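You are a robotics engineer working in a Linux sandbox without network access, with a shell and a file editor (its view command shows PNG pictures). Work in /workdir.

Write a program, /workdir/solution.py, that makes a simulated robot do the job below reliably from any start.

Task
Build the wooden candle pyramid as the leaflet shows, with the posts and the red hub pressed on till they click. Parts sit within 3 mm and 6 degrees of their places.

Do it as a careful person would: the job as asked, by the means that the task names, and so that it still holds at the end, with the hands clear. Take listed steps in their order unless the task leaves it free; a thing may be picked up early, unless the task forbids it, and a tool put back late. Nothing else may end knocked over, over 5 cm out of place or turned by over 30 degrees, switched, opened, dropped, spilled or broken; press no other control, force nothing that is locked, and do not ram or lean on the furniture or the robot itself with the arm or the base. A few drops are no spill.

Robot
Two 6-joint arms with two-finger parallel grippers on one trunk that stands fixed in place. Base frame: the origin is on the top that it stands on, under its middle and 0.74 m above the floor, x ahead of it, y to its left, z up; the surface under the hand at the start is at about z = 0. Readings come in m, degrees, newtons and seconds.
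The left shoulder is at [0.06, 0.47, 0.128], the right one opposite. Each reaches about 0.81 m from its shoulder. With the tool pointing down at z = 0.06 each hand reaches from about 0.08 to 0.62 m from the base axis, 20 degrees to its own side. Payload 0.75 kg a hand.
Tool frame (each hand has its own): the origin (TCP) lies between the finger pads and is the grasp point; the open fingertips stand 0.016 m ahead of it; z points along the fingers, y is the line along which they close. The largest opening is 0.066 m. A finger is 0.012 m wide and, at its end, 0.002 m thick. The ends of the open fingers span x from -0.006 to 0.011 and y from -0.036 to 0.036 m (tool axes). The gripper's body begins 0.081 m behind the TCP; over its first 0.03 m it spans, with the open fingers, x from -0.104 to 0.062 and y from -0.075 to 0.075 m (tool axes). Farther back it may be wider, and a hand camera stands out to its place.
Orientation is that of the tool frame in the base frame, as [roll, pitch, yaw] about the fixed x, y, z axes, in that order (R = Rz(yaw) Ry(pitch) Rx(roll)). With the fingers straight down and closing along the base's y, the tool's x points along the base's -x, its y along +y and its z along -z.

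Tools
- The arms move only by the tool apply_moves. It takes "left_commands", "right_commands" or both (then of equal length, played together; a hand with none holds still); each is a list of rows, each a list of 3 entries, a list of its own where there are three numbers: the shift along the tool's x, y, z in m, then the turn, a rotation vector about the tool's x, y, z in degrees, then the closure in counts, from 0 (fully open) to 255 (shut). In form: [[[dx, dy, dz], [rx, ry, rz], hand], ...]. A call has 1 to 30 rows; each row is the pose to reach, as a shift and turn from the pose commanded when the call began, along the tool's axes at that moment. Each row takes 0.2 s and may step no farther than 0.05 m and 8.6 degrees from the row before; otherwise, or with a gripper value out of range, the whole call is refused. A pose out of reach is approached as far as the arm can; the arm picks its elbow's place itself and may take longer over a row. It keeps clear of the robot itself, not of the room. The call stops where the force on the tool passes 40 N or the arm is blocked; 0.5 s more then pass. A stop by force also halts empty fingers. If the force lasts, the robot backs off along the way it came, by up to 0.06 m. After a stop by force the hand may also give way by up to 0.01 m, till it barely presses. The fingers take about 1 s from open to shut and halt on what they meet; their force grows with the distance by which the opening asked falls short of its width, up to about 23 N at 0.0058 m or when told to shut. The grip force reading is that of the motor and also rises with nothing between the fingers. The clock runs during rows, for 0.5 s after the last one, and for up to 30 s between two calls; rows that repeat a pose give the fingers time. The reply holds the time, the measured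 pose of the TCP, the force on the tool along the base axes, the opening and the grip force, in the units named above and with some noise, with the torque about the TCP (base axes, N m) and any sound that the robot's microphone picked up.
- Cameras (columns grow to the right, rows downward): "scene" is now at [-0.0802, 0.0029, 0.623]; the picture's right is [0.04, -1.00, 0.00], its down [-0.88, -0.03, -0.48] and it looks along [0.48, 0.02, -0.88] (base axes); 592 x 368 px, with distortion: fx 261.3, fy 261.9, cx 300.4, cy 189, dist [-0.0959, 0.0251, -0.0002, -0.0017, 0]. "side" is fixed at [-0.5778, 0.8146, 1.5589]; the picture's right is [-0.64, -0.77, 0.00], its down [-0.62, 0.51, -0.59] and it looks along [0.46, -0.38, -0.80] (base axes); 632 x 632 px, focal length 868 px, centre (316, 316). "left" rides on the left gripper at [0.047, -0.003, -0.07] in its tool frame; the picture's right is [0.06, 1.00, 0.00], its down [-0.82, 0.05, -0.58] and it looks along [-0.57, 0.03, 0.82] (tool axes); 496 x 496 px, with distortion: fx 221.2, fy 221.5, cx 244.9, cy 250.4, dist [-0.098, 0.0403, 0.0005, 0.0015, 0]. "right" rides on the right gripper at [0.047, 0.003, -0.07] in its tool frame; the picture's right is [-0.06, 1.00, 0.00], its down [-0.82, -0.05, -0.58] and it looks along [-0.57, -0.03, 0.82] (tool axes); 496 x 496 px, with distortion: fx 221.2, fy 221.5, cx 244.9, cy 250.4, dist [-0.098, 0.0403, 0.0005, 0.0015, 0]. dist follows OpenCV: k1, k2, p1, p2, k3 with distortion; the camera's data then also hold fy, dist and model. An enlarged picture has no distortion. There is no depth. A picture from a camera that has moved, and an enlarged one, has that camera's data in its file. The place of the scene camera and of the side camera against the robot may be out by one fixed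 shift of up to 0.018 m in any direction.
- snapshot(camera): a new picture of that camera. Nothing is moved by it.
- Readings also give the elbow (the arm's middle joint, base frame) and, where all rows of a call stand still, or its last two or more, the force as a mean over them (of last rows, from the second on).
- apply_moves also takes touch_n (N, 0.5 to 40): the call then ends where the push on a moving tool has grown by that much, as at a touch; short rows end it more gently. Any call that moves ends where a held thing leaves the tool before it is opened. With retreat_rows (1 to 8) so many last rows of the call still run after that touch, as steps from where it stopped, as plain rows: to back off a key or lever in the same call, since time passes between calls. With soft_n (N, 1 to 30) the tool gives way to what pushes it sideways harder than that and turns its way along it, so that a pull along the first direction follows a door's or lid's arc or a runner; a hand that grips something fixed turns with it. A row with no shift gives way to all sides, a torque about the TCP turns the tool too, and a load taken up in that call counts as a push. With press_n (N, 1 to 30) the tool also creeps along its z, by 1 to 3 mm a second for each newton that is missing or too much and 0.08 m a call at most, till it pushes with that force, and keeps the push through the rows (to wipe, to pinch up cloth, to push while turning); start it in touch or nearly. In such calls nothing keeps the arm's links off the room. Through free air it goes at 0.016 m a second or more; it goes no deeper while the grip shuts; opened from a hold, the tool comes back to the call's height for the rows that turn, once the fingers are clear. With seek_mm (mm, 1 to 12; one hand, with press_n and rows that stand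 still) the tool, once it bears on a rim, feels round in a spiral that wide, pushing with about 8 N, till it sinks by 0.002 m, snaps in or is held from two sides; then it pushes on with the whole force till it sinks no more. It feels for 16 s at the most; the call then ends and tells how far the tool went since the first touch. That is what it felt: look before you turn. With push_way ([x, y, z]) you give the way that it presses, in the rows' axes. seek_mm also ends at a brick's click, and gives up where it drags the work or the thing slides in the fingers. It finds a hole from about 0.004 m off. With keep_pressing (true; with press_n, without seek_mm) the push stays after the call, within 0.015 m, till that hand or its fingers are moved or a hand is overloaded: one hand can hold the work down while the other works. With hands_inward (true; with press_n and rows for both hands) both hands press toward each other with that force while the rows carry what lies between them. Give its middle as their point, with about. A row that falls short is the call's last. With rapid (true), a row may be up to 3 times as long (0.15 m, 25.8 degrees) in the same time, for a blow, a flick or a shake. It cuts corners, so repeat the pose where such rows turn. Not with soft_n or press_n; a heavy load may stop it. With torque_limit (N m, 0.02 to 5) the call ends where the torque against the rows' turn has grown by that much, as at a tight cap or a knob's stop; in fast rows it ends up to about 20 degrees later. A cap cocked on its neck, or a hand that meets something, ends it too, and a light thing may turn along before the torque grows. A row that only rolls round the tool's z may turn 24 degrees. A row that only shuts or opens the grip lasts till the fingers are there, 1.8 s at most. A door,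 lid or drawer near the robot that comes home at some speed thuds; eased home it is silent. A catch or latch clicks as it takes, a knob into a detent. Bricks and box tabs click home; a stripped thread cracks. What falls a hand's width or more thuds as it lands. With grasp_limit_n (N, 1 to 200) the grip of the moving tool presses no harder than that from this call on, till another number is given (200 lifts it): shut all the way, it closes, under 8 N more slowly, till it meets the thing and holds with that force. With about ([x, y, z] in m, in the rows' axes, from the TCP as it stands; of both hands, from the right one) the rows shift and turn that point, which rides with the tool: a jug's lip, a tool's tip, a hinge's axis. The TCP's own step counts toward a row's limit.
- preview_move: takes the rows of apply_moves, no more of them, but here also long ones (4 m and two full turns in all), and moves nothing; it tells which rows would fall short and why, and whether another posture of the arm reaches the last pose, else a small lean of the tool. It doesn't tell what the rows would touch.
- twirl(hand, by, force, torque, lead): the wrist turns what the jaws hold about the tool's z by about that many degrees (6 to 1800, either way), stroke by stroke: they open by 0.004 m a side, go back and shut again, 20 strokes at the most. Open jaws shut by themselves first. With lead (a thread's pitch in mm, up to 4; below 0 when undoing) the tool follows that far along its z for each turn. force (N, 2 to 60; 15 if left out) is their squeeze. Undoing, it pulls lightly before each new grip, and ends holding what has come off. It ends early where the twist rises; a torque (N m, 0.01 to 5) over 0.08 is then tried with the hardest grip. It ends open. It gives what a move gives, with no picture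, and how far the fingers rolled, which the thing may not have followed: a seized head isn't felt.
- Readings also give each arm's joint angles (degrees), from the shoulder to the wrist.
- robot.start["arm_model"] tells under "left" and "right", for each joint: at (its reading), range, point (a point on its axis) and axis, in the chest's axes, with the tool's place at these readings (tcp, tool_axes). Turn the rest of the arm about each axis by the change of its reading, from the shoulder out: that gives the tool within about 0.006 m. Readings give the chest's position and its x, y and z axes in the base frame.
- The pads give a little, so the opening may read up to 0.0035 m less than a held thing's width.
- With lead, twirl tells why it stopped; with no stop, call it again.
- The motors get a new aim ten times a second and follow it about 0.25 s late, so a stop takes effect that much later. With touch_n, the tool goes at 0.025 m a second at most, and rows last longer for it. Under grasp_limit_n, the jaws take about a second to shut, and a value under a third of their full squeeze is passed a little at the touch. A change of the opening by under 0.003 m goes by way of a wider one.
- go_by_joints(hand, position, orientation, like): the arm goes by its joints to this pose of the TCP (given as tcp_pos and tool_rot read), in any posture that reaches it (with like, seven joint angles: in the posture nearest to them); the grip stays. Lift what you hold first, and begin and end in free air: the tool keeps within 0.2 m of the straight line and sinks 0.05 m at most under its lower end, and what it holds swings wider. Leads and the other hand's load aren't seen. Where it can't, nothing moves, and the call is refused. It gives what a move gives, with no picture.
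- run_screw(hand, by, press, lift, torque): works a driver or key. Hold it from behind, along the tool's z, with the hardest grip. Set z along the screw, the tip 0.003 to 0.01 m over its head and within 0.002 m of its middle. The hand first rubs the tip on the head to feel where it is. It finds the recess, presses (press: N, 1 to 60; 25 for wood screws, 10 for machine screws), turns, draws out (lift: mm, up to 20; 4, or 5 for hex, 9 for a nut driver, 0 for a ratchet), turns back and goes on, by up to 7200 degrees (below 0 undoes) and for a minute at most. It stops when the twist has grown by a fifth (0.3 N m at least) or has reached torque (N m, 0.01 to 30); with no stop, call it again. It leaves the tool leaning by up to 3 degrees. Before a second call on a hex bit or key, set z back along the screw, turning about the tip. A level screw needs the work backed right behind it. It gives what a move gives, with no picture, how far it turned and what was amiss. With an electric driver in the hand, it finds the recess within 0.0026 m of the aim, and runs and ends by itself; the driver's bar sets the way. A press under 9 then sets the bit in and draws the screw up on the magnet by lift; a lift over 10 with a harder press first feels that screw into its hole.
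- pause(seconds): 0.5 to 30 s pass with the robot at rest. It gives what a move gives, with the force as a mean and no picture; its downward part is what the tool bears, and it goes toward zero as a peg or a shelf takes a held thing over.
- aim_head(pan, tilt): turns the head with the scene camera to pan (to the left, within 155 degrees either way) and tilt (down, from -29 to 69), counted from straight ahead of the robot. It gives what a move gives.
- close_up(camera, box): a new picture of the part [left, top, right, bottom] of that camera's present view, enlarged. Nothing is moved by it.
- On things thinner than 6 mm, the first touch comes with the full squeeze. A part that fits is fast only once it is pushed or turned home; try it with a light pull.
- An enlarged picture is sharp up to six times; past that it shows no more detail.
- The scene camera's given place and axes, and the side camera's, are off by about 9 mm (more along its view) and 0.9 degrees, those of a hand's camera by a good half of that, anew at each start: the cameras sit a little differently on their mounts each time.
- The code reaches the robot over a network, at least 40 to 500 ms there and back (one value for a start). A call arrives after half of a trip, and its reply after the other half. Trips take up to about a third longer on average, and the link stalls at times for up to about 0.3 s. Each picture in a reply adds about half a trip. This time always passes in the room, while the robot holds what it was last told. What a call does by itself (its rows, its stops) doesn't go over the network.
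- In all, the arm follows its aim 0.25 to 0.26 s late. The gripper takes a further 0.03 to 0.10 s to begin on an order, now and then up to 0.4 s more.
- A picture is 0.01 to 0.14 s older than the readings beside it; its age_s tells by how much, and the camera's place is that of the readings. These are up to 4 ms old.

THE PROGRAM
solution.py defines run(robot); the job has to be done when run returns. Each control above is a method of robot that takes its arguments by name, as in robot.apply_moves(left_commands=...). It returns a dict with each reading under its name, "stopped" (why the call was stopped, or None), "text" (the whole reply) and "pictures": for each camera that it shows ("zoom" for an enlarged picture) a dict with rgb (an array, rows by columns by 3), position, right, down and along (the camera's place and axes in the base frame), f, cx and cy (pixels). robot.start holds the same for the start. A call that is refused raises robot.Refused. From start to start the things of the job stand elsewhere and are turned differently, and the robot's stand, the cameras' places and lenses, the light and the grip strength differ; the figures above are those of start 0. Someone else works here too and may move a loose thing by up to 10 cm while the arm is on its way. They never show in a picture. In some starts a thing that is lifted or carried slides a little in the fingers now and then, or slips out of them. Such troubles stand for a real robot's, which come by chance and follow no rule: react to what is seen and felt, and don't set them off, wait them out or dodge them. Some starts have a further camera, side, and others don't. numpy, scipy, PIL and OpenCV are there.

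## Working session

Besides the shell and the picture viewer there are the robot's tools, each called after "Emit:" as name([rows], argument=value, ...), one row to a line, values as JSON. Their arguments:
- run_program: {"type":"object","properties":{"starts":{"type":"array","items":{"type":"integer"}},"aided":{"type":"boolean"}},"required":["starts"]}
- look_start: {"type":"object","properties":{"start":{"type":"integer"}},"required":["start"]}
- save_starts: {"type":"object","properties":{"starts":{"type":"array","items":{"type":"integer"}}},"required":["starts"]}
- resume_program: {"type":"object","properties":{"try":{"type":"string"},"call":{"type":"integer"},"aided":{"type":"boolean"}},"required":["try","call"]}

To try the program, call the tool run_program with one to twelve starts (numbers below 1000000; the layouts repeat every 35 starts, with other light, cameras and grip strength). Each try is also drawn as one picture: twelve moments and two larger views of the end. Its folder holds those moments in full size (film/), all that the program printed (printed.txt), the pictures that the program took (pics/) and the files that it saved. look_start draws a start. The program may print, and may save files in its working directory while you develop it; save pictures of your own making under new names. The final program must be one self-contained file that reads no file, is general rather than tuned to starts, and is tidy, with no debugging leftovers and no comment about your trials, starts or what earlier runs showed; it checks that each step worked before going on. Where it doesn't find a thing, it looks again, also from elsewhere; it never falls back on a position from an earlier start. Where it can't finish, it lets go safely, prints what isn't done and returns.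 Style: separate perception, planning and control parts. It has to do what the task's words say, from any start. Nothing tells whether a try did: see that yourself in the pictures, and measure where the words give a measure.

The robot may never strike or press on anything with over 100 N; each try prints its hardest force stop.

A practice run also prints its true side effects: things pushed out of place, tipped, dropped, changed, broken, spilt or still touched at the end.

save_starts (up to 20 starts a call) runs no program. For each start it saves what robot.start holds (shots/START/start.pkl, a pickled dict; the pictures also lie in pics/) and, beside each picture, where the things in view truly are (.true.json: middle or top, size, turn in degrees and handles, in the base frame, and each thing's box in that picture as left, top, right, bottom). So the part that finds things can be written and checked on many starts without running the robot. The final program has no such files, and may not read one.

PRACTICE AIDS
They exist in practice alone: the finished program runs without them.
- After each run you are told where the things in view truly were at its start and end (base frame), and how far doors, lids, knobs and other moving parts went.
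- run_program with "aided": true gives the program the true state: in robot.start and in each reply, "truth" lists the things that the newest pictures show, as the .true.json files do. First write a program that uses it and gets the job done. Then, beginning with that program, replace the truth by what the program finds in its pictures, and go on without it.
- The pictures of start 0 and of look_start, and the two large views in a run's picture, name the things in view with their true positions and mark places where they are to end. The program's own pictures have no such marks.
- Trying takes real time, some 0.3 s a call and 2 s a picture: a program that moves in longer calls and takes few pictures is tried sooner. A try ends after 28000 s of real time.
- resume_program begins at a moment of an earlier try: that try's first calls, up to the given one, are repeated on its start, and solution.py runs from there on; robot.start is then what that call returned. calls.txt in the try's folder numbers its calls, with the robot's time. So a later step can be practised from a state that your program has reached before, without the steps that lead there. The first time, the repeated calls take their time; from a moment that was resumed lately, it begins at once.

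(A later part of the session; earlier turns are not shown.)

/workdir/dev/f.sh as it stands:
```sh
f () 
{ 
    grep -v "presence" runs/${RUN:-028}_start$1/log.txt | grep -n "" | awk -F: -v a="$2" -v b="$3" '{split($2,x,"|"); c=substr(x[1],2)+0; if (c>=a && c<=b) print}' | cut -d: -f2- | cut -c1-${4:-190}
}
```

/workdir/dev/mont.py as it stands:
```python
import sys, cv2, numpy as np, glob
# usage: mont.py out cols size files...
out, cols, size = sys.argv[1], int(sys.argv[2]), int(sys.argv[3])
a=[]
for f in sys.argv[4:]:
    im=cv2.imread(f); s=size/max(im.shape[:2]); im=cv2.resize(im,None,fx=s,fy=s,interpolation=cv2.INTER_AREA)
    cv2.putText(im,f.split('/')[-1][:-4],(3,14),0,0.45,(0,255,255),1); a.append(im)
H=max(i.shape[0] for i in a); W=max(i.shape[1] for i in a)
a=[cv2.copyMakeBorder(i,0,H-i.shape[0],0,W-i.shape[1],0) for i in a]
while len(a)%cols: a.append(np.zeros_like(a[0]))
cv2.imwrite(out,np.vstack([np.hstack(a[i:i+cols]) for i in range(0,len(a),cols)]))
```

```bash
cd /workdir; . dev/f.sh; export RUN=030; f 44 272 400 200 | head -170
```

```text
[272|526] ===== PICK candle right cost 3.5 grip 1 spare False at [ 400.1 -310.3   -0. ] yaw 4 tilt 0.0 
[272|526] travel right to [ 384. -307.   86.] [ 34.  -1. 122. -20.  46.  58.] room 16.2 19.0
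[275|536]   fit 113 right candle ok sup 0.87 n 233 sur 1.5 [ 0.28  0.92 -0.   -0.06 -0.03  0.32]
[277|539]   fit 114 right candle ok sup 0.85 n 230 sur 0.4 [ 0.04  0.09 -0.11 -0.03 -0.02  0.01]
[278|541]   grasp miss [ 0.63  0.03  0.24 -0.25 -0.1  -0.09] F [0.3 1.3 3.9] gap 31.6 q [ 35.   6. 124. -28.  37.  61.]
[280|546]   glide off by [0.36 0.66 0.46]  F [ 2.3  1.5 -3.9] gap 13.0 q [ 35.   2. 121. -26.  44.  58.]
[281|546]   fit 115 right candle ok sup 0.96 n 143 sur 0.6 [ 0.06 -0.55  0.45 -0.16 -0.41 -0.04]
[281|546]   in hand [ 0.39 -0.01  1.26 -0.1   0.24 -0.1 ] F [ 2.3  1.5 -3.9] gap 13.0 q [ 35.   2. 121. -26.  44.  58.]
[281|546] ----- FIT candle right [429.2  23.8  16.7] yaw 104 tilt 0.3
[281|546] travel right to [429.  23.  97.] [ 49.  48.  42.  13.  75. -42.] room 25.0 7.3
[283|553]   fit 116 right candle ok sup 0.94 n 134 sur 0.3 [ 0.02 -0.08 -0.09 -0.01  0.18 -0.01]
[283|553]   fit 117 right base ok sup 0.82 n 201 sur 1.0 [ 0.78 -0.37  0.12 -0.01 -0.06 -0.14]
[284|555]     approach off by [ 1.69 -1.01 -0.53] joints [-0.1   0.58 -0.99  0.01  0.41 -0.25] drag [ 1.  1.  1.  1. -1. -1.] 
[285|555]   fit 118 right candle ok sup 0.77 n 133 sur 0.2 [ 0.04 -0.03 -0.09  0.03  0.11 -0.  ]
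[285|555]   fit 119 right base ok sup 0.78 n 174 sur 0.3 [-0.02 -0.08  0.04  0.   -0.01 -0.01]
[286|555]   head says [-0.01 -0.    0.01 -0.   -0.  ] 0.93/238 0.31/17
[287|559]     approach off by [-1.36 -1.06 -3.73] joints [-0.07 -0.28  1.22 -0.03 -0.85 -0.06] drag [ 1.    1.    1.    0.71 -1.   -1.  ] 
[288|561]     approach off by [0.45 0.1  0.96] joints [ 0.04  0.1  -0.37 -0.1   0.23  0.13] drag [ 1.    1.    1.    0.54 -1.   -1.  ] 
[288|561]   lined up in 4 [ 0.46  0.05  0.96 -0.07 -0.02 -0.  ] aside [-0.2  0. ]
[289|562]   stroke -11.5 [ 2.21  1.62  9.65  0.27 -0.61  0.  ] F [ 1.9  3.2 10.5] gap 13.0 q [ 52.  48.  48.   8.  68. -41.]
[290|564]   glide off by [-0.96  0.42 -2.55] [ 0.96  1.91 21.08  0.12 -0.21  0.  ] F [ 1.7  2.6 -4.2] gap 13.0 q [ 52.  48.  46.   7.  70. -40.]
[291|564]   fit 120 right candle ok sup 0.84 n 141 sur 1.6 [-2.99  0.93  0.44  1.6   5.01  0.01]
[291|564]   fit 121 right base ok sup 0.75 n 178 sur 0.4 [ 0.23  0.11 -0.01 -0.01 -0.01  0.02]
[292|567]     approach off by [-1.19  0.08  1.31] joints [-0.04 -0.17  0.03  0.09  0.39 -0.14] drag [-1.  1.  1.  1. -1. -1.] 
[293|567]   fit 122 right candle ok sup 0.80 n 148 sur 0.4 [-0.04  0.03 -0.07  0.17  0.42 -0.  ]
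[293|567]   fit 123 right base ok sup 0.73 n 176 sur 0.3 [-0.03 -0.04  0.08  0.02 -0.02 -0.05]
[294|567]   head says [-0.01 -0.    0.   -0.01  0.  ] 0.93/240 0.61/19
[295|570]     approach off by [-1.16  0.08  0.76] joints [ 0.08 -0.51  0.8  -0.21 -0.52  0.35] drag [-0.64  1.    1.    1.   -1.   -1.  ] 
[296|572]     approach off by [-1.78  0.57 -0.25] joints [ 0.   -0.6   1.22  0.3  -0.76 -0.7 ] drag [-0.64  1.    1.    1.   -1.   -1.  ] keep
[297|574]     approach off by [ 0.76 -0.17 -2.36] joints [ 0.03  0.6  -0.76 -0.23  0.5   0.35] drag [-0.64  1.    1.    1.   -1.   -1.  ] keep
[297|574]   lined up in 5 [ 0.45 -0.22 -2.37 -0.07  0.41 -0.  ] aside [-0.9  -0.02]
[298|575]   stroke -8.1 [ 1.85  0.55 10.41  0.16 -0.17  0.  ] F [1.2 1.5 9.8] gap 13.0 q [ 50.  44.  56.  13.  60. -46.]
[299|577]   glide off by [-0.85  0.18 -2.74] [ 0.69  0.78 21.66  0.21  0.23 -0.  ] F [ 1.7  2.6 -4.9] gap 13.0 q [ 50.  44.  54.  12.  62. -45.]
[300|577]   fit 124 right candle ok sup 0.87 n 148 sur 0.8 [-1.49  0.48  0.05  0.85  2.64 -0.01]
[300|577]   fit 125 right base ok sup 0.75 n 171 sur 0.2 [ 0.16  0.02 -0.01 -0.01 -0.01  0.01]
[301|580]     approach off by [ 1.38 -0.05 -0.09] joints [-0.09  0.29 -0.43  0.33  0.09 -0.42] drag [-1.  1.  1.  1. -1. -1.] 
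[302|580]   fit 126 right candle ok sup 0.83 n 153 sur 0.2 [ 0.03  0.   -0.07  0.09  0.22 -0.  ]
[302|580]   fit 127 right base ok sup 0.87 n 160 sur 0.3 [-0.11 -0.    0.04 -0.02 -0.01 -0.04]
[303|580]   head says [-0.01 -0.    0.01 -0.01 -0.  ] 0.93/239 0.57/15
[304|583]     approach off by [-1.43 -0.29 -1.88] joints [ 0.01 -0.25  0.78 -0.04 -0.5   0.11] drag [-0.14  1.    1.    1.   -1.   -1.  ] 
[305|584]     approach off by [ 0.37 -0.51  0.1 ] joints [-0.01  0.09 -0.22 -0.18  0.12  0.01] drag [-0.14  1.    1.    1.   -1.   -1.  ] keep
[306|586]     approach off by [-0.28 -0.5  -0.06] joints [ 0.05 -0.07  0.06 -0.37 -0.02  0.36] drag [-0.14  1.    1.    1.   -1.   -1.  ] 
[307|588]     approach off by [ 0.15 -0.39 -1.51] joints [-0.01  0.17 -0.05 -0.08 -0.04 -0.04] drag [-0.31  1.    1.    1.   -1.   -1.  ] 
[307|588]   lined up in 6 [ 0.09 -0.46 -1.51 -0.1   0.07 -0.  ] aside [0.5 0. ]
[308|590]   stroke -9.0 [ 1.85 -0.01 10.36  0.15 -0.22  0.  ] F [ 2.4 -0.1  9.3] gap 13.0 q [ 50.  42.  60.  16.  56. -49.]
[309|591]   glide off by [-0.22 -0.09 -0.25] [ 1.69 -0.2  24.11  0.04 -0.3   0.  ] F [ 4.7  5.6 -2.8] gap 13.0 q [ 50.  42.  59.  15.  57. -48.]
[310|591]   fit 128 right candle ok sup 0.87 n 150 sur 0.4 [-0.4  -0.01 -0.06  0.17  1.07 -0.  ]
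[310|591]   fit 129 right base ok sup 0.74 n 168 sur 0.4 [ 0.16  0.17  0.02  0.   -0.01 -0.  ]
[311|594]     approach off by [-1.18  1.1  -1.34] joints [ 0.14 -0.05  0.27 -0.14 -0.02  0.25] drag [-0.4  1.   1.   1.  -1.  -1. ] 
[312|594]   fit 130 right candle ok sup 0.74 n 150 sur 0.3 [-0.01 -0.   -0.09  0.06  0.28 -0.  ]
[312|594]   fit 131 right base ok sup 0.76 n 169 sur 0.8 [ 0.03 -0.23  0.04 -0.03 -0.02 -0.04]
[313|594]   head says [-0.01 -0.01  0.   -0.01  0.  ] 0.93/240 0.43/18
[314|597]     approach off by [1.55 1.69 0.74] joints [ 0.19  0.38 -0.88 -0.25  0.49  0.11] drag [-0.4  1.   1.   1.  -1.  -1. ] keep
[315|599]     approach off by [ 1.79 -0.62 -0.39] joints [-0.04  0.4  -0.65 -0.09  0.17  0.14] drag [-1.  1.  1.  1. -1. -1.] 
[316|601]     approach off by [ 1.13 -0.1   0.68] joints [-0.07  0.12 -0.25  0.26 -0.01 -0.69] drag [-0.58  1.    1.    1.   -1.   -1.  ] 
[317|602]     approach off by [ 0.38 -0.2   0.67] joints [ 0.01  0.14 -0.43 -0.21  0.38  0.39] drag [-0.58  1.    1.    1.   -1.   -1.  ] keep
[317|602]   lined up in 6 [ 0.25 -0.22  0.66 -0.01  0.18 -0.  ] aside [-0.3  0.8]
[318|604]   stroke -11.2 [ 2.14  1.63 10.04  0.41 -0.43  0.  ] F [ 3.5  2.5 11.7] gap 13.0 q [ 50.  42.  63.  18.  53. -50.]
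[319|606]   glide off by [-0.63  0.77 -1.36] [ 1.65  2.38 22.69  0.37 -0.64  0.  ] F [ 1.2  1.1 -4.5] gap 13.0 q [ 50.  41.  62.  18.  55. -50.]
[320|606]   fit 132 right candle ok sup 0.86 n 152 sur 1.1 [-2.12  0.6   0.25  1.01  3.53 -0.02]
[320|606]   fit 133 right base ok sup 0.74 n 168 sur 0.1 [ 0.08 -0.03 -0.02 -0.02 -0.01 -0.01]
[320|606] !!!!! SETBACK the candle has turned in the fingers
[322|610]   glide off by [1.04 0.26 0.4 ] [ 2.21  0.77 51.2  -1.83  1.86 -0.01] F [ 0.3  0.6 -4.1] gap 13.0 q [ 50.  40.  58.  17.  59. -48.]
[322|610] ----- FIT candle right [429.5  24.2  16.8] yaw 119 tilt 0.3
[322|610] travel right to [430.  20.  97.] [ 44.  44.  53.  31.  67. -69.] room 22.4 22.6
[324|612]   fit 134 right candle ok sup 0.97 n 162 sur 0.3 [-0.2   0.03  0.04  0.09  0.34 -0.  ]
[324|612]   fit 135 right base ok sup 0.86 n 229 sur 0.8 [ 0.57 -0.    0.27  0.04 -0.05 -0.13]
[325|615]     approach off by [-1.83  0.64  0.37] joints [ 0.08 -0.62  1.09  0.07 -0.58 -0.05] drag [-0.67  1.    1.    1.   -1.   -1.  ] 
[326|615]   fit 136 right candle ok sup 0.82 n 160 sur 0.3 [-0.06  0.01 -0.02  0.05  0.27 -0.  ]
[326|615]   fit 137 right base ok sup 0.84 n 212 sur 0.7 [-0.14 -0.15  0.03  0.03 -0.03 -0.07]
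[327|615]   head says [ 0.01  0.   -0.01 -0.    0.01] 0.93/241 0.48/18
[328|618]     approach off by [ 0.14 -0.27 -0.99] joints [ 0.11  0.08 -0.1  -0.51 -0.05  0.49] drag [-0.67  1.    1.    1.   -1.   -1.  ] keep
[328|618]   lined up in 3 [ 0.02 -0.54 -1.02 -0.35  0.19 -0.  ] aside [-0.2  0. ]
[329|620]   stroke -9.5 [ 0.38 -0.01 10.43  0.11  0.    0.  ] F [-2.1 -2.6  8.4] gap 13.0 q [ 46.  46.  57.  27.  62. -70.]
[330|622]   glide off by [ 0.09 -0.45 -0.22] [ 0.58 -0.6  24.2  -0.09 -0.16  0.  ] F [ 0.6  1.9 -4.1] gap 13.0 q [ 46.  45.  56.  26.  64. -68.]
[331|622]   fit 138 right candle ok sup 0.89 n 159 sur 0.4 [-0.65  0.32  0.09  0.58  1.15 -0.01]
[331|622]   fit 139 right base ok sup 0.80 n 206 sur 0.2 [ 0.08  0.01 -0.03 -0.   -0.   -0.04]
[332|624]     approach off by [-0.14 -0.26  0.73] joints [-0.03  0.08 -0.34 -0.14  0.42 -0.05] drag [-1.  1.  1.  1. -1. -1.] 
[333|624]   fit 140 right candle ok sup 0.79 n 160 sur 0.2 [-0.06  0.02 -0.01  0.06  0.23 -0.  ]
[333|624]   fit 141 right base ok sup 0.81 n 209 sur 0.4 [-0.02 -0.08 -0.03  0.01 -0.01 -0.04]
[334|624]   head says [-0.01 -0.    0.   -0.   -0.  ] 0.92/239 0.47/18
[335|628]     approach off by [-1.46  0.31 -1.01] joints [ 0.07 -0.27  0.64 -0.08 -0.29 -0.08] drag [-0.35  1.    1.    1.   -1.   -1.  ] 
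[336|630]     approach off by [-1.64  0.21  1.06] joints [ 0.01 -0.37  0.46  0.    0.05 -0.06] drag [-0.35  1.    1.    1.   -1.   -1.  ] keep
[337|631]     approach off by [-0.39  0.   -0.23] joints [-0.   -0.02  0.07 -0.01  0.05 -0.15] drag [-0.35  1.    1.    1.   -1.   -1.  ] keep
[337|631]   lined up in 5 [-0.4  -0.02 -0.23 -0.04  0.01 -0.  ] aside [-0.9 -0. ]
[338|633]   stroke -10.3 [ 0.01  0.07 10.58  0.42 -0.15  0.  ] F [ 0.2 -1.2 10.1] gap 13.0 q [ 46.  45.  59.  29.  60. -72.]
[339|635]   glide off by [-0.57  0.49 -1.44] [-0.65  0.49 23.13  0.28 -0.08  0.  ] F [ 2.   2.1 -3.5] gap 13.0 q [ 46.  44.  58.  29.  62. -71.]
[340|635]   fit 142 right candle ok sup 0.87 n 155 sur 0.3 [-0.58  0.26  0.03  0.47  1.   -0.01]
[340|635]   fit 143 right base ok sup 0.81 n 208 sur 0.5 [ 0.14  0.27  0.03  0.01 -0.01 -0.  ]
[341|637]     approach off by [-0.82  0.79 -0.16] joints [ 0.09 -0.24  0.48  0.02 -0.3  -0.14] drag [-0.68  1.    1.    1.   -1.   -1.  ] 
[342|637]   fit 144 right candle ok sup 0.83 n 159 sur 0.2 [-0.08  0.03 -0.02  0.08  0.25 -0.  ]
[342|637]   fit 145 right base ok sup 0.80 n 204 sur 0.5 [ 0.02 -0.11  0.1   0.02 -0.03 -0.02]
[343|637]   head says [-0.01 -0.    0.   -0.01 -0.  ] 0.92/240 0.45/18
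[343|637]   lined up in 2 [ 0.02 -0.29 -0.4  -0.19 -0.1  -0.  ] aside [0.5 0. ]
[344|641]   stroke -10.1 [ 0.81  1.01 10.72  0.2  -0.03  0.  ] F [ 0.9 -0.3  7.4] gap 13.0 q [ 46.  45.  60.  31.  60. -73.]
[345|643]   glide off by [-0.   -0.21  0.17] [ 0.86  0.69 24.89  0.05 -0.08  0.  ] F [ 3.1  3.4 -4.9] gap 13.0 q [ 46.  44.  59.  30.  61. -72.]
[346|643]   fit 146 right candle ok sup 0.95 n 157 sur 0.1 [ 0.02 -0.06 -0.03 -0.03  0.15 -0.  ]
[346|643]   fit 147 right base ok sup 0.85 n 210 sur 0.3 [ 0.16 -0.04  0.03 -0.01 -0.    0.01]
[347|645]     approach off by [ 0.15 -0.63 -0.83] joints [-0.   -0.08  0.29 -0.08 -0.39 -0.06] drag [ 0.4  1.   1.   1.  -1.  -1. ] 
[348|645]   fit 148 right candle ok sup 0.80 n 160 sur 0.2 [-0.05  0.02 -0.    0.03  0.17 -0.  ]
[348|645]   fit 149 right base ok sup 0.85 n 203 sur 0.6 [-0.06 -0.15  0.07  0.01 -0.02 -0.04]
[349|645]   head says [-0.01 -0.    0.   -0.    0.  ] 0.92/240 0.44/18
[350|649]     approach off by [-0.12  0.52  0.69] joints [ 0.01  0.02 -0.14  0.08  0.22 -0.11] drag [ 1.  1.  1.  1. -1. -1.] 
[351|650]     approach off by [-1.02  1.1  -1.37] joints [ 0.04 -0.21  0.76  0.49 -0.5  -0.52] drag [ 0.72  1.    1.    1.   -1.   -1.  ] 
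[352|652]     approach off by [1.17 0.41 1.23] joints [ 0.01  0.15 -0.44  0.1   0.15  0.06] drag [ 0.4  1.   1.   1.  -1.  -1. ] 
[353|654]     approach off by [ 1.69 -0.02  1.5 ] joints [ 0.01  0.35 -0.95 -0.24  0.5   0.8 ] drag [ 0.4  1.   1.   1.  -1.  -1. ] keep
[354|656]     approach off by [ 0.39 -0.48  0.84] joints [-0.03  0.02 -0.22 -0.11  0.14  0.14] drag [ 0.4  1.   1.   1.  -1.  -1. ] keep
[354|656]   lined up in 7 [ 0.4  -0.51  0.84 -0.04 -0.01 -0.  ] aside [-0.3  0.8]
[355|657]   stroke -11.3 [ 0.79  0.86 10.68  0.54 -0.14  0.  ] F [ 2.1 -0.1  9.6] gap 13.0 q [ 46.  44.  61.  32.  58. -73.]
[356|659]   glide off by [ 0.24 -0.17  0.16] [ 0.99  0.55 24.83  0.36 -0.06  0.  ] F [ 1.6  1.8 -4.1] gap 13.0 q [ 46.  43.  60.  31.  60. -71.]
[357|659]   fit 150 right candle ok sup 0.94 n 154 sur 0.3 [-0.53  0.16 -0.01  0.29  0.91 -0.01]
[357|659]   fit 151 right base ok sup 0.82 n 219 sur 0.3 [ 0.11 -0.05 -0.05 -0.01  0.03  0.01]
[358|662]     approach off by [-0.86  0.51 -1.53] joints [ 0.08  0.1  -0.02 -0.26  0.18  0.25] drag [-0.39  1.    1.    1.   -1.   -1.  ] 
[359|662]   fit 152 right candle ok sup 0.79 n 159 sur 0.2 [-0.07  0.02  0.02  0.04  0.22 -0.  ]
[359|662]   fit 153 right base ok sup 0.86 n 197 sur 0.6 [ 0.07  0.14  0.12 -0.   -0.01 -0.01]
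[360|662]   head says [-0. -0.  0. -0.  0.] 0.93/240 0.26/19
[361|665]     approach off by [-0.58 -2.35 -0.81] joints [-0.18 -0.17  0.42 -0.07 -0.23 -0.08] drag [-0.72  1.    1.    1.   -1.   -1.  ] 
[362|667]     approach off by [ 0.65 -2.53 -1.01] joints [-0.21  0.21 -0.25 -0.16  0.11  0.14] drag [ 1.  1.  1.  1. -1. -1.] 
[363|668]     approach off by [ 0.36 -0.96  0.12] joints [-0.13 -0.08  0.23  0.3  -0.28 -0.08] drag [ 1.  1.  1.  1. -1. -1.] 
[364|670]     approach off by [-0.14 -0.57 -0.78] joints [-0.05 -0.14  0.47  0.2  -0.45 -0.11] drag [ 1.  1.  1.  1. -1. -1.] 
[364|670]   lined up in 6 [-0.06 -0.53 -0.77  0.07 -0.09  0.  ] aside [-0.3 -0.8]
[365|672]   stroke -9.7 [ 1.04 -0.45 11.96  0.49 -0.35  0.  ] F [ 1.8 -1.1  9. ] gap 13.0 q [ 45.  43.  63.  33.  56. -74.]
[366|673]   glide off by [-0.19  0.23 -1.37] [ 0.71 -0.27 24.57  0.4  -0.15  0.  ] F [ 1.5  1.5 -4.7] gap 13.0 q [ 45.  42.  62.  32.  58. -72.]
[367|673]   fit 154 right candle ok sup 0.90 n 153 sur 1.5 [-0.49 -0.01 -1.21 -0.02  0.72 -0.01]
[367|673]   fit 155 right base ok sup 0.85 n 225 sur 0.5 [-0.09 -0.21 -0.11 -0.02  0.05 -0.04]
[368|676]     approach off by [ 0.8  -0.02  0.39] joints [ 0.04  0.09 -0.26 -0.19  0.01  0.23] drag [ 1.  1.  1.  1. -1. -1.] 
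[369|676]   fit 156 right candle ok sup 0.81 n 158 sur 0.4 [ 0.08 -0.01 -0.1  -0.    0.07  0.  ]
[369|676]   fit 157 right base ok sup 0.85 n 190 sur 0.5 [ 0.04  0.1   0.1   0.02 -0.   -0.01]
[370|676]   head says [-0.01 -0.01  0.01 -0.   -0.  ] 0.93/239 0.15/15
[371|680]     approach off by [-1.22  1.04  1.11] joints [ 0.01 -0.23  0.29  0.33  0.13 -0.51] drag [ 1.  1.  1.  1. -1. -1.] 
[372|681]     approach off by [-0.71 -0.53  1.02] joints [ 0.   -0.21  0.1  -0.3   0.1   0.42] drag [ 0.51  1.    1.    1.   -1.   -1.  ] 
[373|683]     approach off by [-0.04 -0.12  0.45] joints [-0.02 -0.12  0.17  0.09 -0.14 -0.08] drag [ 0.7  1.   1.   1.  -1.  -1. ] 
[373|683]   lined up in 5 [ 0.05 -0.09  0.46  0.03 -0.1   0.  ] aside [ 1.3 -0. ]
[374|685]   stroke -11.0 [ 3.63  0.01 10.71  0.36 -0.28  0.  ] F [-0.4 -2.2  7.7] gap 13.0 q [ 45.  43.  63.  34.  56. -74.]
[375|686]   glide off by [-0.07  0.34  1.95] [ 3.5   0.31 26.65  0.31 -0.2   0.  ] F [ 6.3  5.5 -1.9] gap 13.0 q [ 45.  42.  62.  33.  58. -72.]
[376|686]   fit 158 right candle ok sup 0.96 n 156 sur 0.2 [ 0.01 -0.05 -0.12 -0.1  -0.01  0.  ]
[376|686]   fit 159 right base ok sup 0.83 n 226 sur 0.3 [ 0.11  0.01 -0.06 -0.02  0.04  0.03]
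[377|689]     approach off by [ 0.41 -0.57 -0.93] joints [-0.07  0.19 -0.16  0.03  0.06 -0.01] drag [ 1.  1.  1.  1. -1. -1.] 
[378|689]   fit 160 right candle ok sup 0.79 n 157 sur 0.1 [-0.01 -0.   -0.01  0.02  0.13 -0.  ]
[378|689]   fit 161 right base ok sup 0.83 n 187 sur 0.5 [ 0.06 -0.05  0.15  0.01 -0.02 -0.01]
[379|689]   head says [-0.   -0.01 -0.   -0.    0.  ] 0.93/240 0.15/18
[380|693]     approach off by [2.05 0.47 1.76] joints [ 0.01  0.36 -0.95 -0.05  0.47  0.38] drag [ 1.  1.  1.  1. -1. -1.] 
[381|694]     approach off by [ 0.06  0.74 -0.46] joints [ 0.2  -0.09  0.14 -0.43 -0.35  0.45] drag [ 0.89  1.    1.    1.   -1.   -1.  ] 
[381|694]   lined up in 4 [ 0.06  0.48 -0.49 -0.32  0.03 -0.  ] aside [-1.5   0.61]
[382|696]   stroke -10.0 [-0.39  2.63  7.83  0.13 -0.24  0.  ] F [1.8 1.5 3.3] gap 13.0 q [ 46.  43.  65.  34.  55. -74.]
[383|698]   glide off by [1.64 0.6  4.02] [ 1.62  3.3  25.89  0.2  -0.74  0.  ] F [ 9.1  8.5 -0.8] gap 13.0 q [ 46.  42.  63.  33.  57. -73.]
[384|698]   fit 162 right candle ok sup 0.97 n 152 sur 0.1 [ 0.02 -0.04 -0.05 -0.01  0.12 -0.  ]
[384|698]   fit 163 right base ok sup 0.86 n 223 sur 0.2 [ 0.05  0.02 -0.03 -0.01  0.02 -0.02]
[385|701]     approach off by [-0.35  1.47 -1.61] joints [ 0.12  0.15  0.03  0.09 -0.01 -0.21] drag [-1.  1.  1.  1. -1. -1.] 
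[386|701]   fit 164 right candle ok sup 0.82 n 156 sur 0.2 [-0.07  0.01  0.    0.04  0.14 -0.  ]
[386|701]   fit 165 right base ok sup 0.83 n 189 sur 0.5 [ 0.02  0.08  0.1   0.01 -0.02 -0.04]
[387|701]   head says [ 0.   -0.   -0.   -0.    0.01] 0.92/240 0.19/18
[388|704]     approach off by [-0.97  0.41 -3.67] joints [ 0.08  0.07  0.52  0.03 -0.42 -0.25] drag [-1.  1.  1.  1. -1. -1.] 
[389|706]     approach off by [-0.35 -0.74  0.98] joints [-0.05 -0.18  0.11 -0.11  0.02 -0.05] drag [-1.  1.  1.  1. -1. -1.] keep
[390|708]     approach off by [ 0.87 -0.45  0.27] joints [-0.08  0.18 -0.33  0.12  0.16  0.12] drag [-0.62  1.    1.    1.   -1.   -1.  ] 
[391|710]     approach off by [ 0.7  -0.42  0.59] joints [-0.11  0.12 -0.23  0.28  0.15 -0.33] drag [-0.62  1.    1.    1.   -1.   -1.  ] keep
[391|710]   lined up in 6 [ 0.83 -0.28  0.62  0.17 -0.18  0.  ] aside [-1.19 -0.81]
[392|711]   stroke -11.1 [ 0.63 -1.13 10.57  0.79 -0.28  0.  ] F [ 1.1 -0.1  7.8] gap 13.0 q [ 45.  43.  65.  35.  56. -75.]
[393|713]   glide off by [-0.69  0.95 -3.02] [-0.36 -0.14 21.53  0.84  0.12  0.  ] F [ 1.8  2.3 -5.3] gap 13.0 q [ 45.  42.  63.  34.  57. -73.]
[394|713]   fit 166 right candle ok sup 0.90 n 153 sur 0.1 [-0.14  0.1   0.02  0.18  0.32 -0.  ]
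[394|713]   fit 167 right base ok sup 0.86 n 223 sur 0.1 [-0.02  0.    0.03  0.01  0.01 -0.01]
[394|713] !!!!! SETBACK the candle would not go in
[396|715] travel right to [ 399. -422.  373.] [  8.  -8.  72.   0. 100.   0.] room 10.7 25.0
[398|722]   fit 168 scene base ok sup 0.95 n 239 sur 0.3 [-0.04  0.09  0.03  0.   -0.    0.06]
[398|722] ----- FIT candle right [429.6  24.3  16.8] yaw 134 tilt 0.3
[398|722] travel right to [432.  19.  98.] [ 41.  52.  40.  40.  80. -83.] room 25.0 25.0
[400|729]   fit 169 right candle ok sup 0.91 n 153 sur 1.2 [ 0.11 -0.1  -0.63 -0.09  0.02 -0.  ]
[400|729]   fit 170 right base ok sup 0.85 n 228 sur 1.0 [ 0.66 -0.12  0.46  0.06 -0.05 -0.05]
```

```bash
cd /workdir; . dev/f.sh; export RUN=030; f 44 400 522 200 | grep -v "approach off\|fit 1\|fit 2\|head says" | head -90; python dev/mont.py /tmp/a.png 3 496 runs/030_start44/fits/{136,137,140,141,144,145}.jpg
```

```text
[408|742]   lined up in 7 [-0.   -0.39  0.45  0.01  0.11 -0.  ] aside [-0.2  0. ]
[409|743]   stroke -11.0 [ 1.22 -0.43 10.98  0.88 -0.07  0.  ] F [ 6.9  2.6 10.7] gap 13.0 q [ 43.  54.  43.  35.  76. -84.]
[410|745]   glide off by [-0.49  0.36 -1.41] [ 0.63 -0.13 23.56  0.81  0.05  0.  ] F [ 1.4  1.4 -4. ] gap 13.0 q [ 43.  53.  42.  35.  78. -83.]
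[417|755]   lined up in 5 [-0.34 -0.2   0.43 -0.12 -0.22  0.  ] aside [-0.9   0.01]
[418|757]   stroke -10.9 [-1.02 -0.2  10.81  0.64 -0.07  0.  ] F [-8.2 -9.3  6.3] gap 13.0 q [ 43.  52.  47.  36.  74. -85.]
[419|758]   glide off by [-0.64  0.38 -1.08] [-1.71  0.13 23.72  0.56 -0.06  0.  ] F [ 1.8  1.2 -3.9] gap 13.0 q [ 43.  52.  45.  35.  76. -84.]
[428|772]   lined up in 7 [ 0.73  0.57  1.23 -0.01  0.1  -0.  ] aside [ 0.5 -0. ]
[429|773]   stroke -11.7 [ 1.84  1.74 10.5   1.03  0.13  0.  ] F [ 5.2  3.  10.8] gap 13.0 q [ 43.  53.  45.  36.  75. -84.]
[430|775]   glide off by [ 0.05  0.64 -0.29] [ 1.93  2.36 24.21  1.01  0.07  0.  ] F [ 1.3  2.  -4.6] gap 13.0 q [ 43.  52.  44.  36.  76. -83.]
[438|786]   lined up in 6 [-0.72 -0.01 -1.08  0.15  0.21 -0.  ] aside [-0.3  0.8]
[439|788]   stroke -9.4 [-0.01  0.36 10.65  0.56  0.21  0.  ] F [ 2.5 -1.6  8.1] gap 13.0 q [ 43.  51.  49.  37.  72. -85.]
[440|790]   glide off by [ 0.48  1.05 -0.59] [ 0.36  1.37 24.05  0.5   0.35 -0.  ] F [ 2.   1.4 -3.6] gap 13.0 q [ 43.  51.  47.  37.  74. -84.]
[446|798]   lined up in 4 [ 0.04  0.32 -0.22  0.02 -0.05  0.  ] aside [-0.3 -0.8]
[447|799]   stroke -10.3 [-0.66 -0.54 10.7   0.64 -0.06  0.  ] F [2.2 1.5 7.7] gap 13.0 q [ 43.  51.  50.  38.  71. -86.]
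[448|801]   glide off by [-0.14  0.34 -0.5 ] [-0.84 -0.26 24.2   0.56  0.    0.  ] F [ 1.1  1.6 -4.8] gap 13.0 q [ 43.  50.  49.  37.  73. -84.]
[452|804]   lined up in 2 [ 0.32 -0.19  2.39 -0.09 -0.09  0.  ] aside [ 1.3  -0.01]
[453|807]   stroke -12.9 [ 1.05  1.42 10.31  0.73  0.2   0.  ] F [ 4.4  0.9 10.4] gap 13.0 q [ 43.  51.  50.  38.  71. -85.]
[454|809]   glide off by [ 0.02  0.71 -0.58] [ 0.97  2.09 23.72  0.67  0.33  0.  ] F [ 3.2  1.8 -4.6] gap 13.0 q [ 43.  51.  48.  37.  73. -83.]
[462|820]   lined up in 6 [ 0.57  0.   -0.58  0.03  0.14 -0.  ] aside [-1.5  0.6]
[463|822]   stroke -9.9 [-1.13  1.2  10.63  0.91  0.28  0.  ] F [ 4.8  2.7 10. ] gap 13.0 q [ 43.  50.  52.  39.  70. -86.]
[464|824]   glide off by [0.15 0.98 0.25] [-0.99  2.2  24.88  0.93  0.3   0.  ] F [ 1.   0.7 -5.2] gap 13.0 q [ 43.  49.  51.  39.  71. -85.]
[471|833]   lined up in 5 [ 0.07 -0.03 -0.42  0.02  0.05 -0.  ] aside [-1.2 -0.8]
[472|835]   stroke -10.1 [-0.3  -0.88 10.7   0.4  -0.05  0.  ] F [-4.5 -5.5  7.4] gap 13.0 q [ 42.  50.  53.  40.  70. -87.]
[473|836]   glide off by [ 0.07  0.13 -0.64] [-0.25 -0.73 24.06  0.42 -0.04  0.  ] F [ 2.6  2.6 -4.1] gap 13.0 q [ 42.  49.  51.  39.  71. -85.]
[474|836] !!!!! SETBACK the candle would not go in
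[475|839] ----- FIT candle right [429.7  25.1  16.9] yaw 119 tilt 0.3
[475|839] travel right to [431.  18.  98.] [ 41.  42.  62.  45.  61. -81.] room 14.6 22.2
[484|852]   lined up in 6 [-0.79  0.32 -2.31  0.12  0.29 -0.  ] aside [-0.2  0. ]
[485|854]   stroke -8.2 [ 1.61  0.61 11.12  0.45 -0.14  0.  ] F [-2.3 -2.4  5.7] gap 13.0 q [ 43.  44.  64.  41.  58. -83.]
[486|856]   glide off by [-1.26  0.53 -0.27] [ 0.35  1.08 24.85  0.35 -0.14  0.  ] F [ 2.  1. -4.] gap 13.0 q [ 43.  43.  63.  41.  59. -81.]
[494|867]   lined up in 6 [-0.49  0.36  2.73 -0.06 -0.1   0.  ] aside [-0.9  0. ]
[495|869]   stroke -13.2 [ 0.01  0.29 10.93  0.43 -0.17  0.  ] F [-1.7 -3.6  8.4] gap 13.0 q [ 43.  44.  65.  42.  57. -83.]
[496|870]   glide off by [0.17 0.02 0.05] [ 0.17  0.32 24.99  0.47 -0.12  0.  ] F [ 3.1  2.7 -4.5] gap 13.0 q [ 43.  43.  64.  41.  59. -81.]
[507|887]   lined up in 9 [-0.17  0.36  0.97  0.09 -0.18  0.  ] aside [ 0.5 -0. ]
[508|888]   stroke -11.5 [ 1.72  1.39 11.06  0.84 -0.39  0.  ] F [-4.3 -5.   7.5] gap 13.0 q [ 43.  43.  66.  43.  56. -83.]
[509|890]   glide off by [-0.18  2.53  0.33] [ 1.47  3.8  25.37  0.66 -0.33  0.  ] F [ 1.9  1.2 -4.4] gap 13.0 q [ 44.  42.  65.  42.  57. -81.]
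[513|893]   lined up in 2 [ 0.29 -0.02 -1.05 -0.16  0.02 -0.  ] aside [-0.3  0.8]
[514|896]   stroke -9.4 [-0.02  2.09  5.81 -0.08  0.02 -0.  ] F [-0.7  1.1  3.4] gap 13.0 q [ 44.  43.  67.  44.  55. -85.]
[515|898]   stroke -7.8 [-0.2   2.09  0.08  0.15  0.02  0.  ] F [-2.9 -3.4  4.4] gap 13.0 q [ 43.  44.  68.  45.  54. -86.]
[520|904]   LEFT candle seated [ 0.97 -0.7  -0.56  0.58  1.55 -0.  ]
[520|904]   TRUTH [423.  25.  46.] -88.0 0 believed [430.1  26.3  16.3] yaw 118 tilt 1.8
[521|904] travel right to [ 399. -422.  373.] [  8.  -8.  72.   0. 100.   0.] room 24.0 25.0
[522|910] ===== PICK crossbar left cost 4.3 grip 3 spare False at [157.8 212.3  -0. ] yaw 24 tilt 0.0 
[522|910] travel left to [175. 220.  63.] [-51.  -3. 130. -22.  60. 117.] room 25.0 25.0
```

View /tmp/a.png

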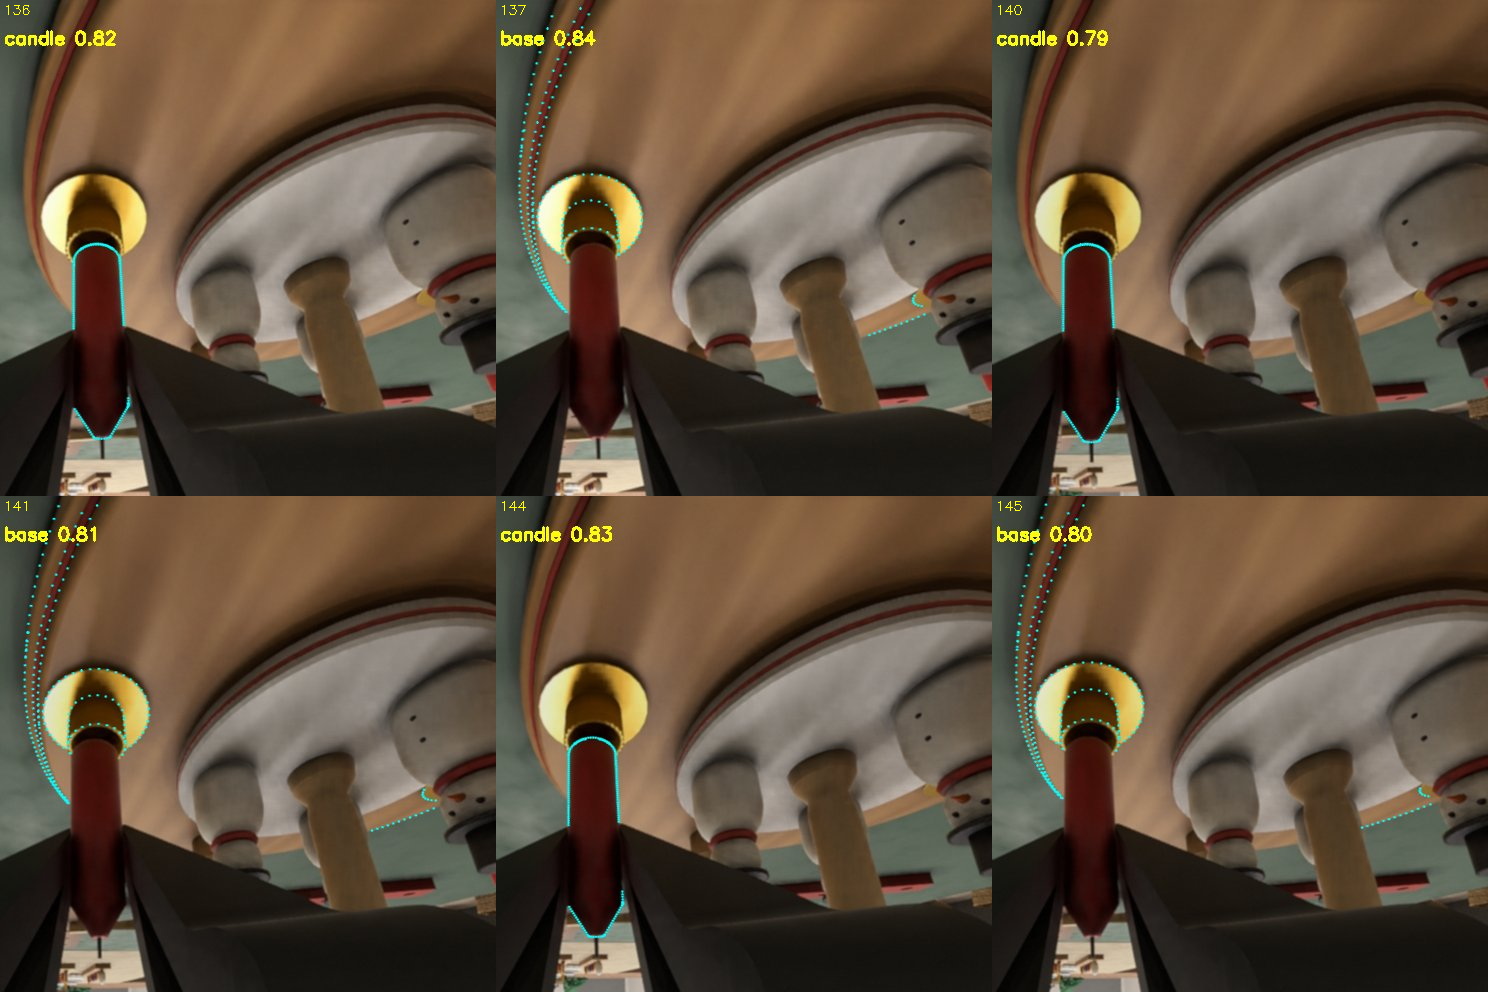

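```bash
cd /workdir; python - <<'E'
import cv2, numpy as np
ims=[]
for n in (117,137,145,119):
    im=cv2.imread(f'runs/030_start44/fits/{n}.jpg'); ims.append(cv2.resize(im[130:330,0:200] if n!=117 else im[100:300,0:200],None,fx=3.5,fy=3.5,interpolation=cv2.INTER_CUBIC))
cv2.imwrite('/tmp/a.png',np.vstack([np.hstack(ims[:2]),np.hstack(ims[2:])]))
E
cat src/d_vision.py
```

```text
# ======================================================================================
# Perception: pictures, and fitting a solid's outline to them
# ======================================================================================

def ramp(value, width):
    return 0.5 + 0.5 * np.tanh(value / (2 * width))


class Palette:
    """One camera's colour cast, taken from the green of the table, and how dim white may look in it."""

    def __init__(self, rgb, dimmest):
        self.cast, self.dimmest = np.array([-0.17, -0.2], np.float32), dimmest
        for _ in range(3):
            red, blue, light = self.tones(rgb[::3, ::3])
            green = (red < 0.09) & (np.abs(blue) < 0.14) & (light > 3.8)
            if green.mean() > 0.03:
                self.cast += [np.median(red[green]), np.median(blue[green])]

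    def tones(self, rgb):
        logs = np.log(rgb.astype(np.float32) + 6)
        return logs[..., 0] - logs[..., 1] - self.cast[0], logs[..., 2] - logs[..., 1] - self.cast[1], logs.max(-1)

    def likeness(self, rgb):
        """For each material, how much each pixel looks like it (0 to 1)."""
        rgb = cv2.GaussianBlur(rgb, (0, 0), 0.6)
        red, blue, light = self.tones(rgb)
        glare, burnt = ramp(light - 5.5, 0.02), ramp(rgb[..., 1] - np.float32(240), 4)
        grey = ramp(red - 0.1, 0.02) * ramp(0.38 - red, 0.03) * ramp(blue + 0.07, 0.03)
        pit = ramp(cv2.morphologyEx(light, cv2.MORPH_BLACKHAT, np.ones((41, 41))) - 0.55, 0.06)
        looks = np.empty((11,) + red.shape, np.float32)
        looks[TABLE] = ramp(0.12 - red, 0.02) * ramp(blue + 0.25, 0.04) * (1 - glare)
        looks[WOOD] = (ramp(red - 0.23 + 0.15 * glare + 0.3 * burnt, 0.03) * ramp(0.72 - red, 0.04)
                       * ramp(0.02 + 0.15 * burnt - blue, 0.03) * ramp(blue + 0.62, 0.05))
        looks[RED] = ramp(red - 0.63, 0.05) * ramp(blue + 0.25, 0.05)
        looks[WHITE] = looks[PAPER] = np.maximum(grey, glare * ramp(blue + 0.07, 0.03)) * ramp(light - self.dimmest, 0.1)
        looks[BLACK] = looks[GRIPPER] = ramp(4.35 - light, 0.1) * ramp(0.5 - red, 0.05) * ramp(red - 0.07, 0.03)
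        looks[BRASS] = ramp(red - 0.05, 0.05) * ramp(-0.5 - blue + 0.3 * glare, 0.06)
        looks[STEEL] = ramp(red - 0.04, 0.03) * ramp(0.4 - red, 0.03) * ramp(blue + 0.15, 0.04)
        looks[HOLE] = np.max([ramp(4.1 - light, 0.1), pit, 0.4 * looks[RED]], axis=0)
        looks[BROWN] = ramp(red - 0.4, 0.03) * ramp(0.72 - red, 0.04) * ramp(blue + 0.24, 0.03)
        return looks


class View:
    """An undistorted picture. Points are given in the camera's frame."""

    def __init__(self, picture, palette):
        self.focal, self.centre = picture['f'], np.array([picture['cx'], picture['cy']])
        self.rgb = picture['rgb']
        if 'dist' in picture:
            lens = np.array([[self.focal, 0, self.centre[0]], [0, picture['fy'], self.centre[1]], [0, 0, 1]])
            plain = np.array([[self.focal, 0, self.centre[0]], [0, self.focal, self.centre[1]], [0, 0, 1]])
            self.rgb = cv2.undistort(self.rgb, lens, np.array(picture['dist']), None, plain)
        self.size = np.array(self.rgb.shape[1::-1])
        self.colour = cv2.cvtColor(self.rgb.astype(np.float32) / 255, cv2.COLOR_RGB2Lab)
        self.looks = palette.likeness(self.rgb)

    def project(self, points):
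        return points[..., :2] / np.maximum(points[..., 2:], 1e-3) * self.focal + self.centre

    def rays(self, pixels):
        return unit(np.c_[(pixels - self.centre) / self.focal, np.ones(len(pixels))])

    def holds(self, pixels, margin=3):
        return ((pixels >= margin) & (pixels < self.size - 1 - margin)).all(-1)

    def like(self, material, pixels):
        column, row = np.moveaxis(np.clip(np.rint(pixels), 0, self.size - 1).astype(int), -1, 0)
        return self.looks[material, row, column]


def cast_all(bodies, rays):
    """Distance, material, normal and index of the first of the (solid, frame) pairs on each ray."""
    count = len(rays)
    far, material, normal, which = np.full(count, np.inf), np.full(count, TABLE), np.zeros((count, 3)), np.full(count, -1)
    for index, (solid, frame) in enumerate(bodies):
        middle, radius = solid.bounds()
        middle = carry(frame, middle)
        near = np.flatnonzero(middle @ middle - np.maximum(rays @ middle, 0) ** 2 < radius ** 2)
        if len(near):
            reach, stuff, facing = solid.cast(inverse(frame)[:3, 3], rays[near] @ frame[:3, :3])
            first = reach < far[near]
            near = near[first]
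            far[near], material[near], normal[near], which[near] = reach[first], stuff[first], facing[first], index
    return far, material, normal, which


class Outline:
    """Points on the visible edges of a solid in one view, with the material on either side."""

    def __init__(self, view, solid, frame, others=(), count=260):
        self.view = view
        eye = inverse(frame)[:3, 3]
        scale = norm(carry(frame, solid.bounds()[0])) / view.focal
        points, tangents = solid.contours(eye, max(2.5 * scale, solid.bounds()[1] / 45))
        keep = view.holds(view.project(carry(frame, points)))
        points, tangents = points[keep], tangents[keep]
        keep = solid.cast(eye, unit(points - eye))[0] > np.linalg.norm(points - eye, axis=1) - 0.6
        points, tangents = points[keep], tangents[keep]
        seen = carry(frame, points)
        pixels = view.project(seen)
        along = unit(view.project(carry(frame, points + 0.1 * tangents)) - pixels)
        normals = np.c_[-along[:, 1], along[:, 0]]
        bodies = [(solid, frame), *others]
        back, front = (cast_all(bodies, view.rays(pixels + side * normals)) for side in (-0.8, 0.8))
        distance = np.linalg.norm(seen, axis=1)
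        hidden = np.zeros(len(points), bool)
        for side in (-3, 3) if len(others) else ():
            far, material = cast_all(others, view.rays(pixels + side * normals))[:2]
            hidden |= (far < distance - 1.5) | ((material == GRIPPER) & (far < distance + 12))
        with np.errstate(invalid='ignore'):
            step = np.abs(back[0] - front[0]) > 5
        crease = (back[2] * front[2]).sum(1) < 0.45
        shows = (back[1] != front[1]) | ((step | crease) & (back[1] != GRIPPER))
        keep = np.flatnonzero(shows & ~hidden & ((back[3] == 0) | (front[3] == 0)))
        keep = keep[np.linspace(0, len(keep) - 1, min(count, len(keep))).astype(int)]
        self.points, self.pixels, self.normals = points[keep], pixels[keep], normals[keep]
        self.sides = np.c_[back[1][keep], front[1][keep]]
        self.own = np.c_[back[3][keep] == 0, front[3][keep] == 0]
        self.plain = self.sides[:, 0] == self.sides[:, 1]
        self.frame, self.scale = frame, scale

    def search(self, reach, choices=4):
        """Finds the likeliest picture edges across each point."""
        view, steps = self.view, np.arange(-reach - 3, reach + 4)
        line = self.pixels[:, None] + self.normals[:, None] * steps[:, None]
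        along = np.c_[self.normals[:, 1], -self.normals[:, 0]][:, None]
        colour = sum(cv2.remap(view.colour, (line + along * aside).astype(np.float32), None, cv2.INTER_LINEAR,
                               borderMode=cv2.BORDER_REPLICATE) for aside in (-1.5, 0, 1.5)) / 3
        slope = np.linalg.norm((colour[:, 2:] - colour[:, :-2]) * (0.6, 1, 1), axis=2)
        before, peak, after = slope[:, 1:-3], slope[:, 2:-2], slope[:, 3:-1]
        offset = steps[3:-3] + np.clip(0.5 * (before - after) / np.minimum(before - 2 * peak + after, -1e-6), -0.5, 0.5)
        score = ((peak >= before) & (peak > after) & (peak > 1.2)) * peak / (peak + 4)
        length = 2 * reach + 1
        for side, starts in enumerate(((0, 1, 2), (4, 5, 6))):
            mine, theirs = (view.like(self.sides[:, k, None], line) for k in (side, 1 - side))
            near = np.max([mine[:, k:k + length] for k in starts], axis=0)
            alien = 1 - np.min([theirs[:, k:k + length] for k in starts], axis=0)
            score = score * np.where(self.own[:, side, None], 0.1 + 0.9 * near, 0.15 + 0.85 * np.maximum(near, 0.6 * alien))
        lighter = colour[:, 5:-1, 0] - colour[:, 1:-5, 0]
        gloomy = np.isin(self.sides, (HOLE, BLACK, GRIPPER)).astype(int)
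        score = score * np.where(lighter * (gloomy[:, :1] - gloomy[:, 1:]) < 0, 0.2, 1)
        score = score * np.where(self.plain, 0.5, 1)[:, None]
        best = np.argsort(-score / (1 + (offset / reach) ** 2), axis=1)[:, :choices]
        self.offsets, self.scores = np.take_along_axis(offset, best, 1), np.take_along_axis(score, best, 1)
        return self

    def misses(self, frame, blur):
        """Each point's distance from its best edge, that edge's score, and how a step moves the point."""
        seen = carry(frame, self.points)
        gaps = self.offsets - ((self.view.project(seen) - self.pixels) * self.normals).sum(1)[:, None]
        best = (self.scores / (1 + (gaps / blur) ** 2)).argmax(1)[:, None]
        gain = self.view.focal / seen[:, 2:]
        push = (gain * np.c_[self.normals, -(self.normals * seen[:, :2]).sum(1) / seen[:, 2]]) @ frame[:3, :3]
        return (np.take_along_axis(gaps, best, 1)[:, 0], np.take_along_axis(self.scores, best, 1)[:, 0],
                np.c_[push, np.radians(np.cross(self.points, push))])

    def scan(self, offsets, width):
        """How well the colours on both sides of the outline agree with each shift (camera frame)."""
        use = np.flatnonzero(~self.plain)
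        use = use[::max(1, len(use) // 70)]
        if len(use) < 6:
            return np.zeros(len(offsets))
        pixels = self.view.project(carry(self.frame, self.points[use]) + offsets[:, None])
        agree = 1
        for side, sign in enumerate((-1, 1)):
            probe = pixels + sign * width * self.normals[use]
            mine, theirs = (self.view.like(self.sides[use, k], probe) for k in (side, 1 - side))
            agree = agree * np.where(self.own[use, side], mine, np.maximum(mine, 0.6 * (1 - theirs)))
        return (agree * self.view.holds(pixels)).mean(1)


class Fit:
    """A solid's frame in the camera, refined on its edges from a start and a Gaussian prior."""

    ROUNDS = ((12, (8, 5, 3)), (6, (3, 2, 1.5)), (3, (1.2, 0.9, 0.9)))

    def __init__(self, sights, prior, spread, start=None, rounds=ROUNDS):
        self.frame = prior if start is None else start
        self.support, self.count, self.surprise = 0.0, 0, 0.0
        stiffness = np.linalg.inv(spread)
        for reach, blurs in rounds:
            outlines = [Outline(view, solid, self.frame, others) for view, solid, others in sights]
            self.outlines = outlines = [line.search(reach) for line in outlines if len(line.points) >= 8]
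            if not outlines:
                self.support = 0.0
                return
            for blur in blurs:
                gap, score, slopes = map(np.concatenate, zip(*(line.misses(self.frame, blur) for line in outlines)))
                weight = score / (1 + (gap / blur) ** 2) ** 2 * min(1, 30 / len(gap))
                self.information, pull = slopes.T @ (slopes * weight[:, None]), slopes.T @ (weight * gap)
                step = np.linalg.solve(self.information + stiffness, pull + stiffness @ difference(self.frame, prior))
                self.frame, self.pull = nudge(self.frame, step), pull - self.information @ step
        worth = np.where(np.concatenate([line.plain for line in outlines]), 0.3, 1)
        found = np.minimum(score / worth.clip(0.5) / 0.35, 1) / (1 + (gap / 1.3) ** 4)
        self.support, self.count = float(found @ worth / worth.sum()), float(worth.sum())
        step = difference(prior, self.frame)
        self.surprise = float(np.sqrt(step @ stiffness @ step))

    def merit(self):
        return self.support * self.count / (self.count + 10) - 0.002 * self.surprise ** 2

    def trusted(self):
        return self.support > 0.5 and self.count >= 14 and self.surprise < 7
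```

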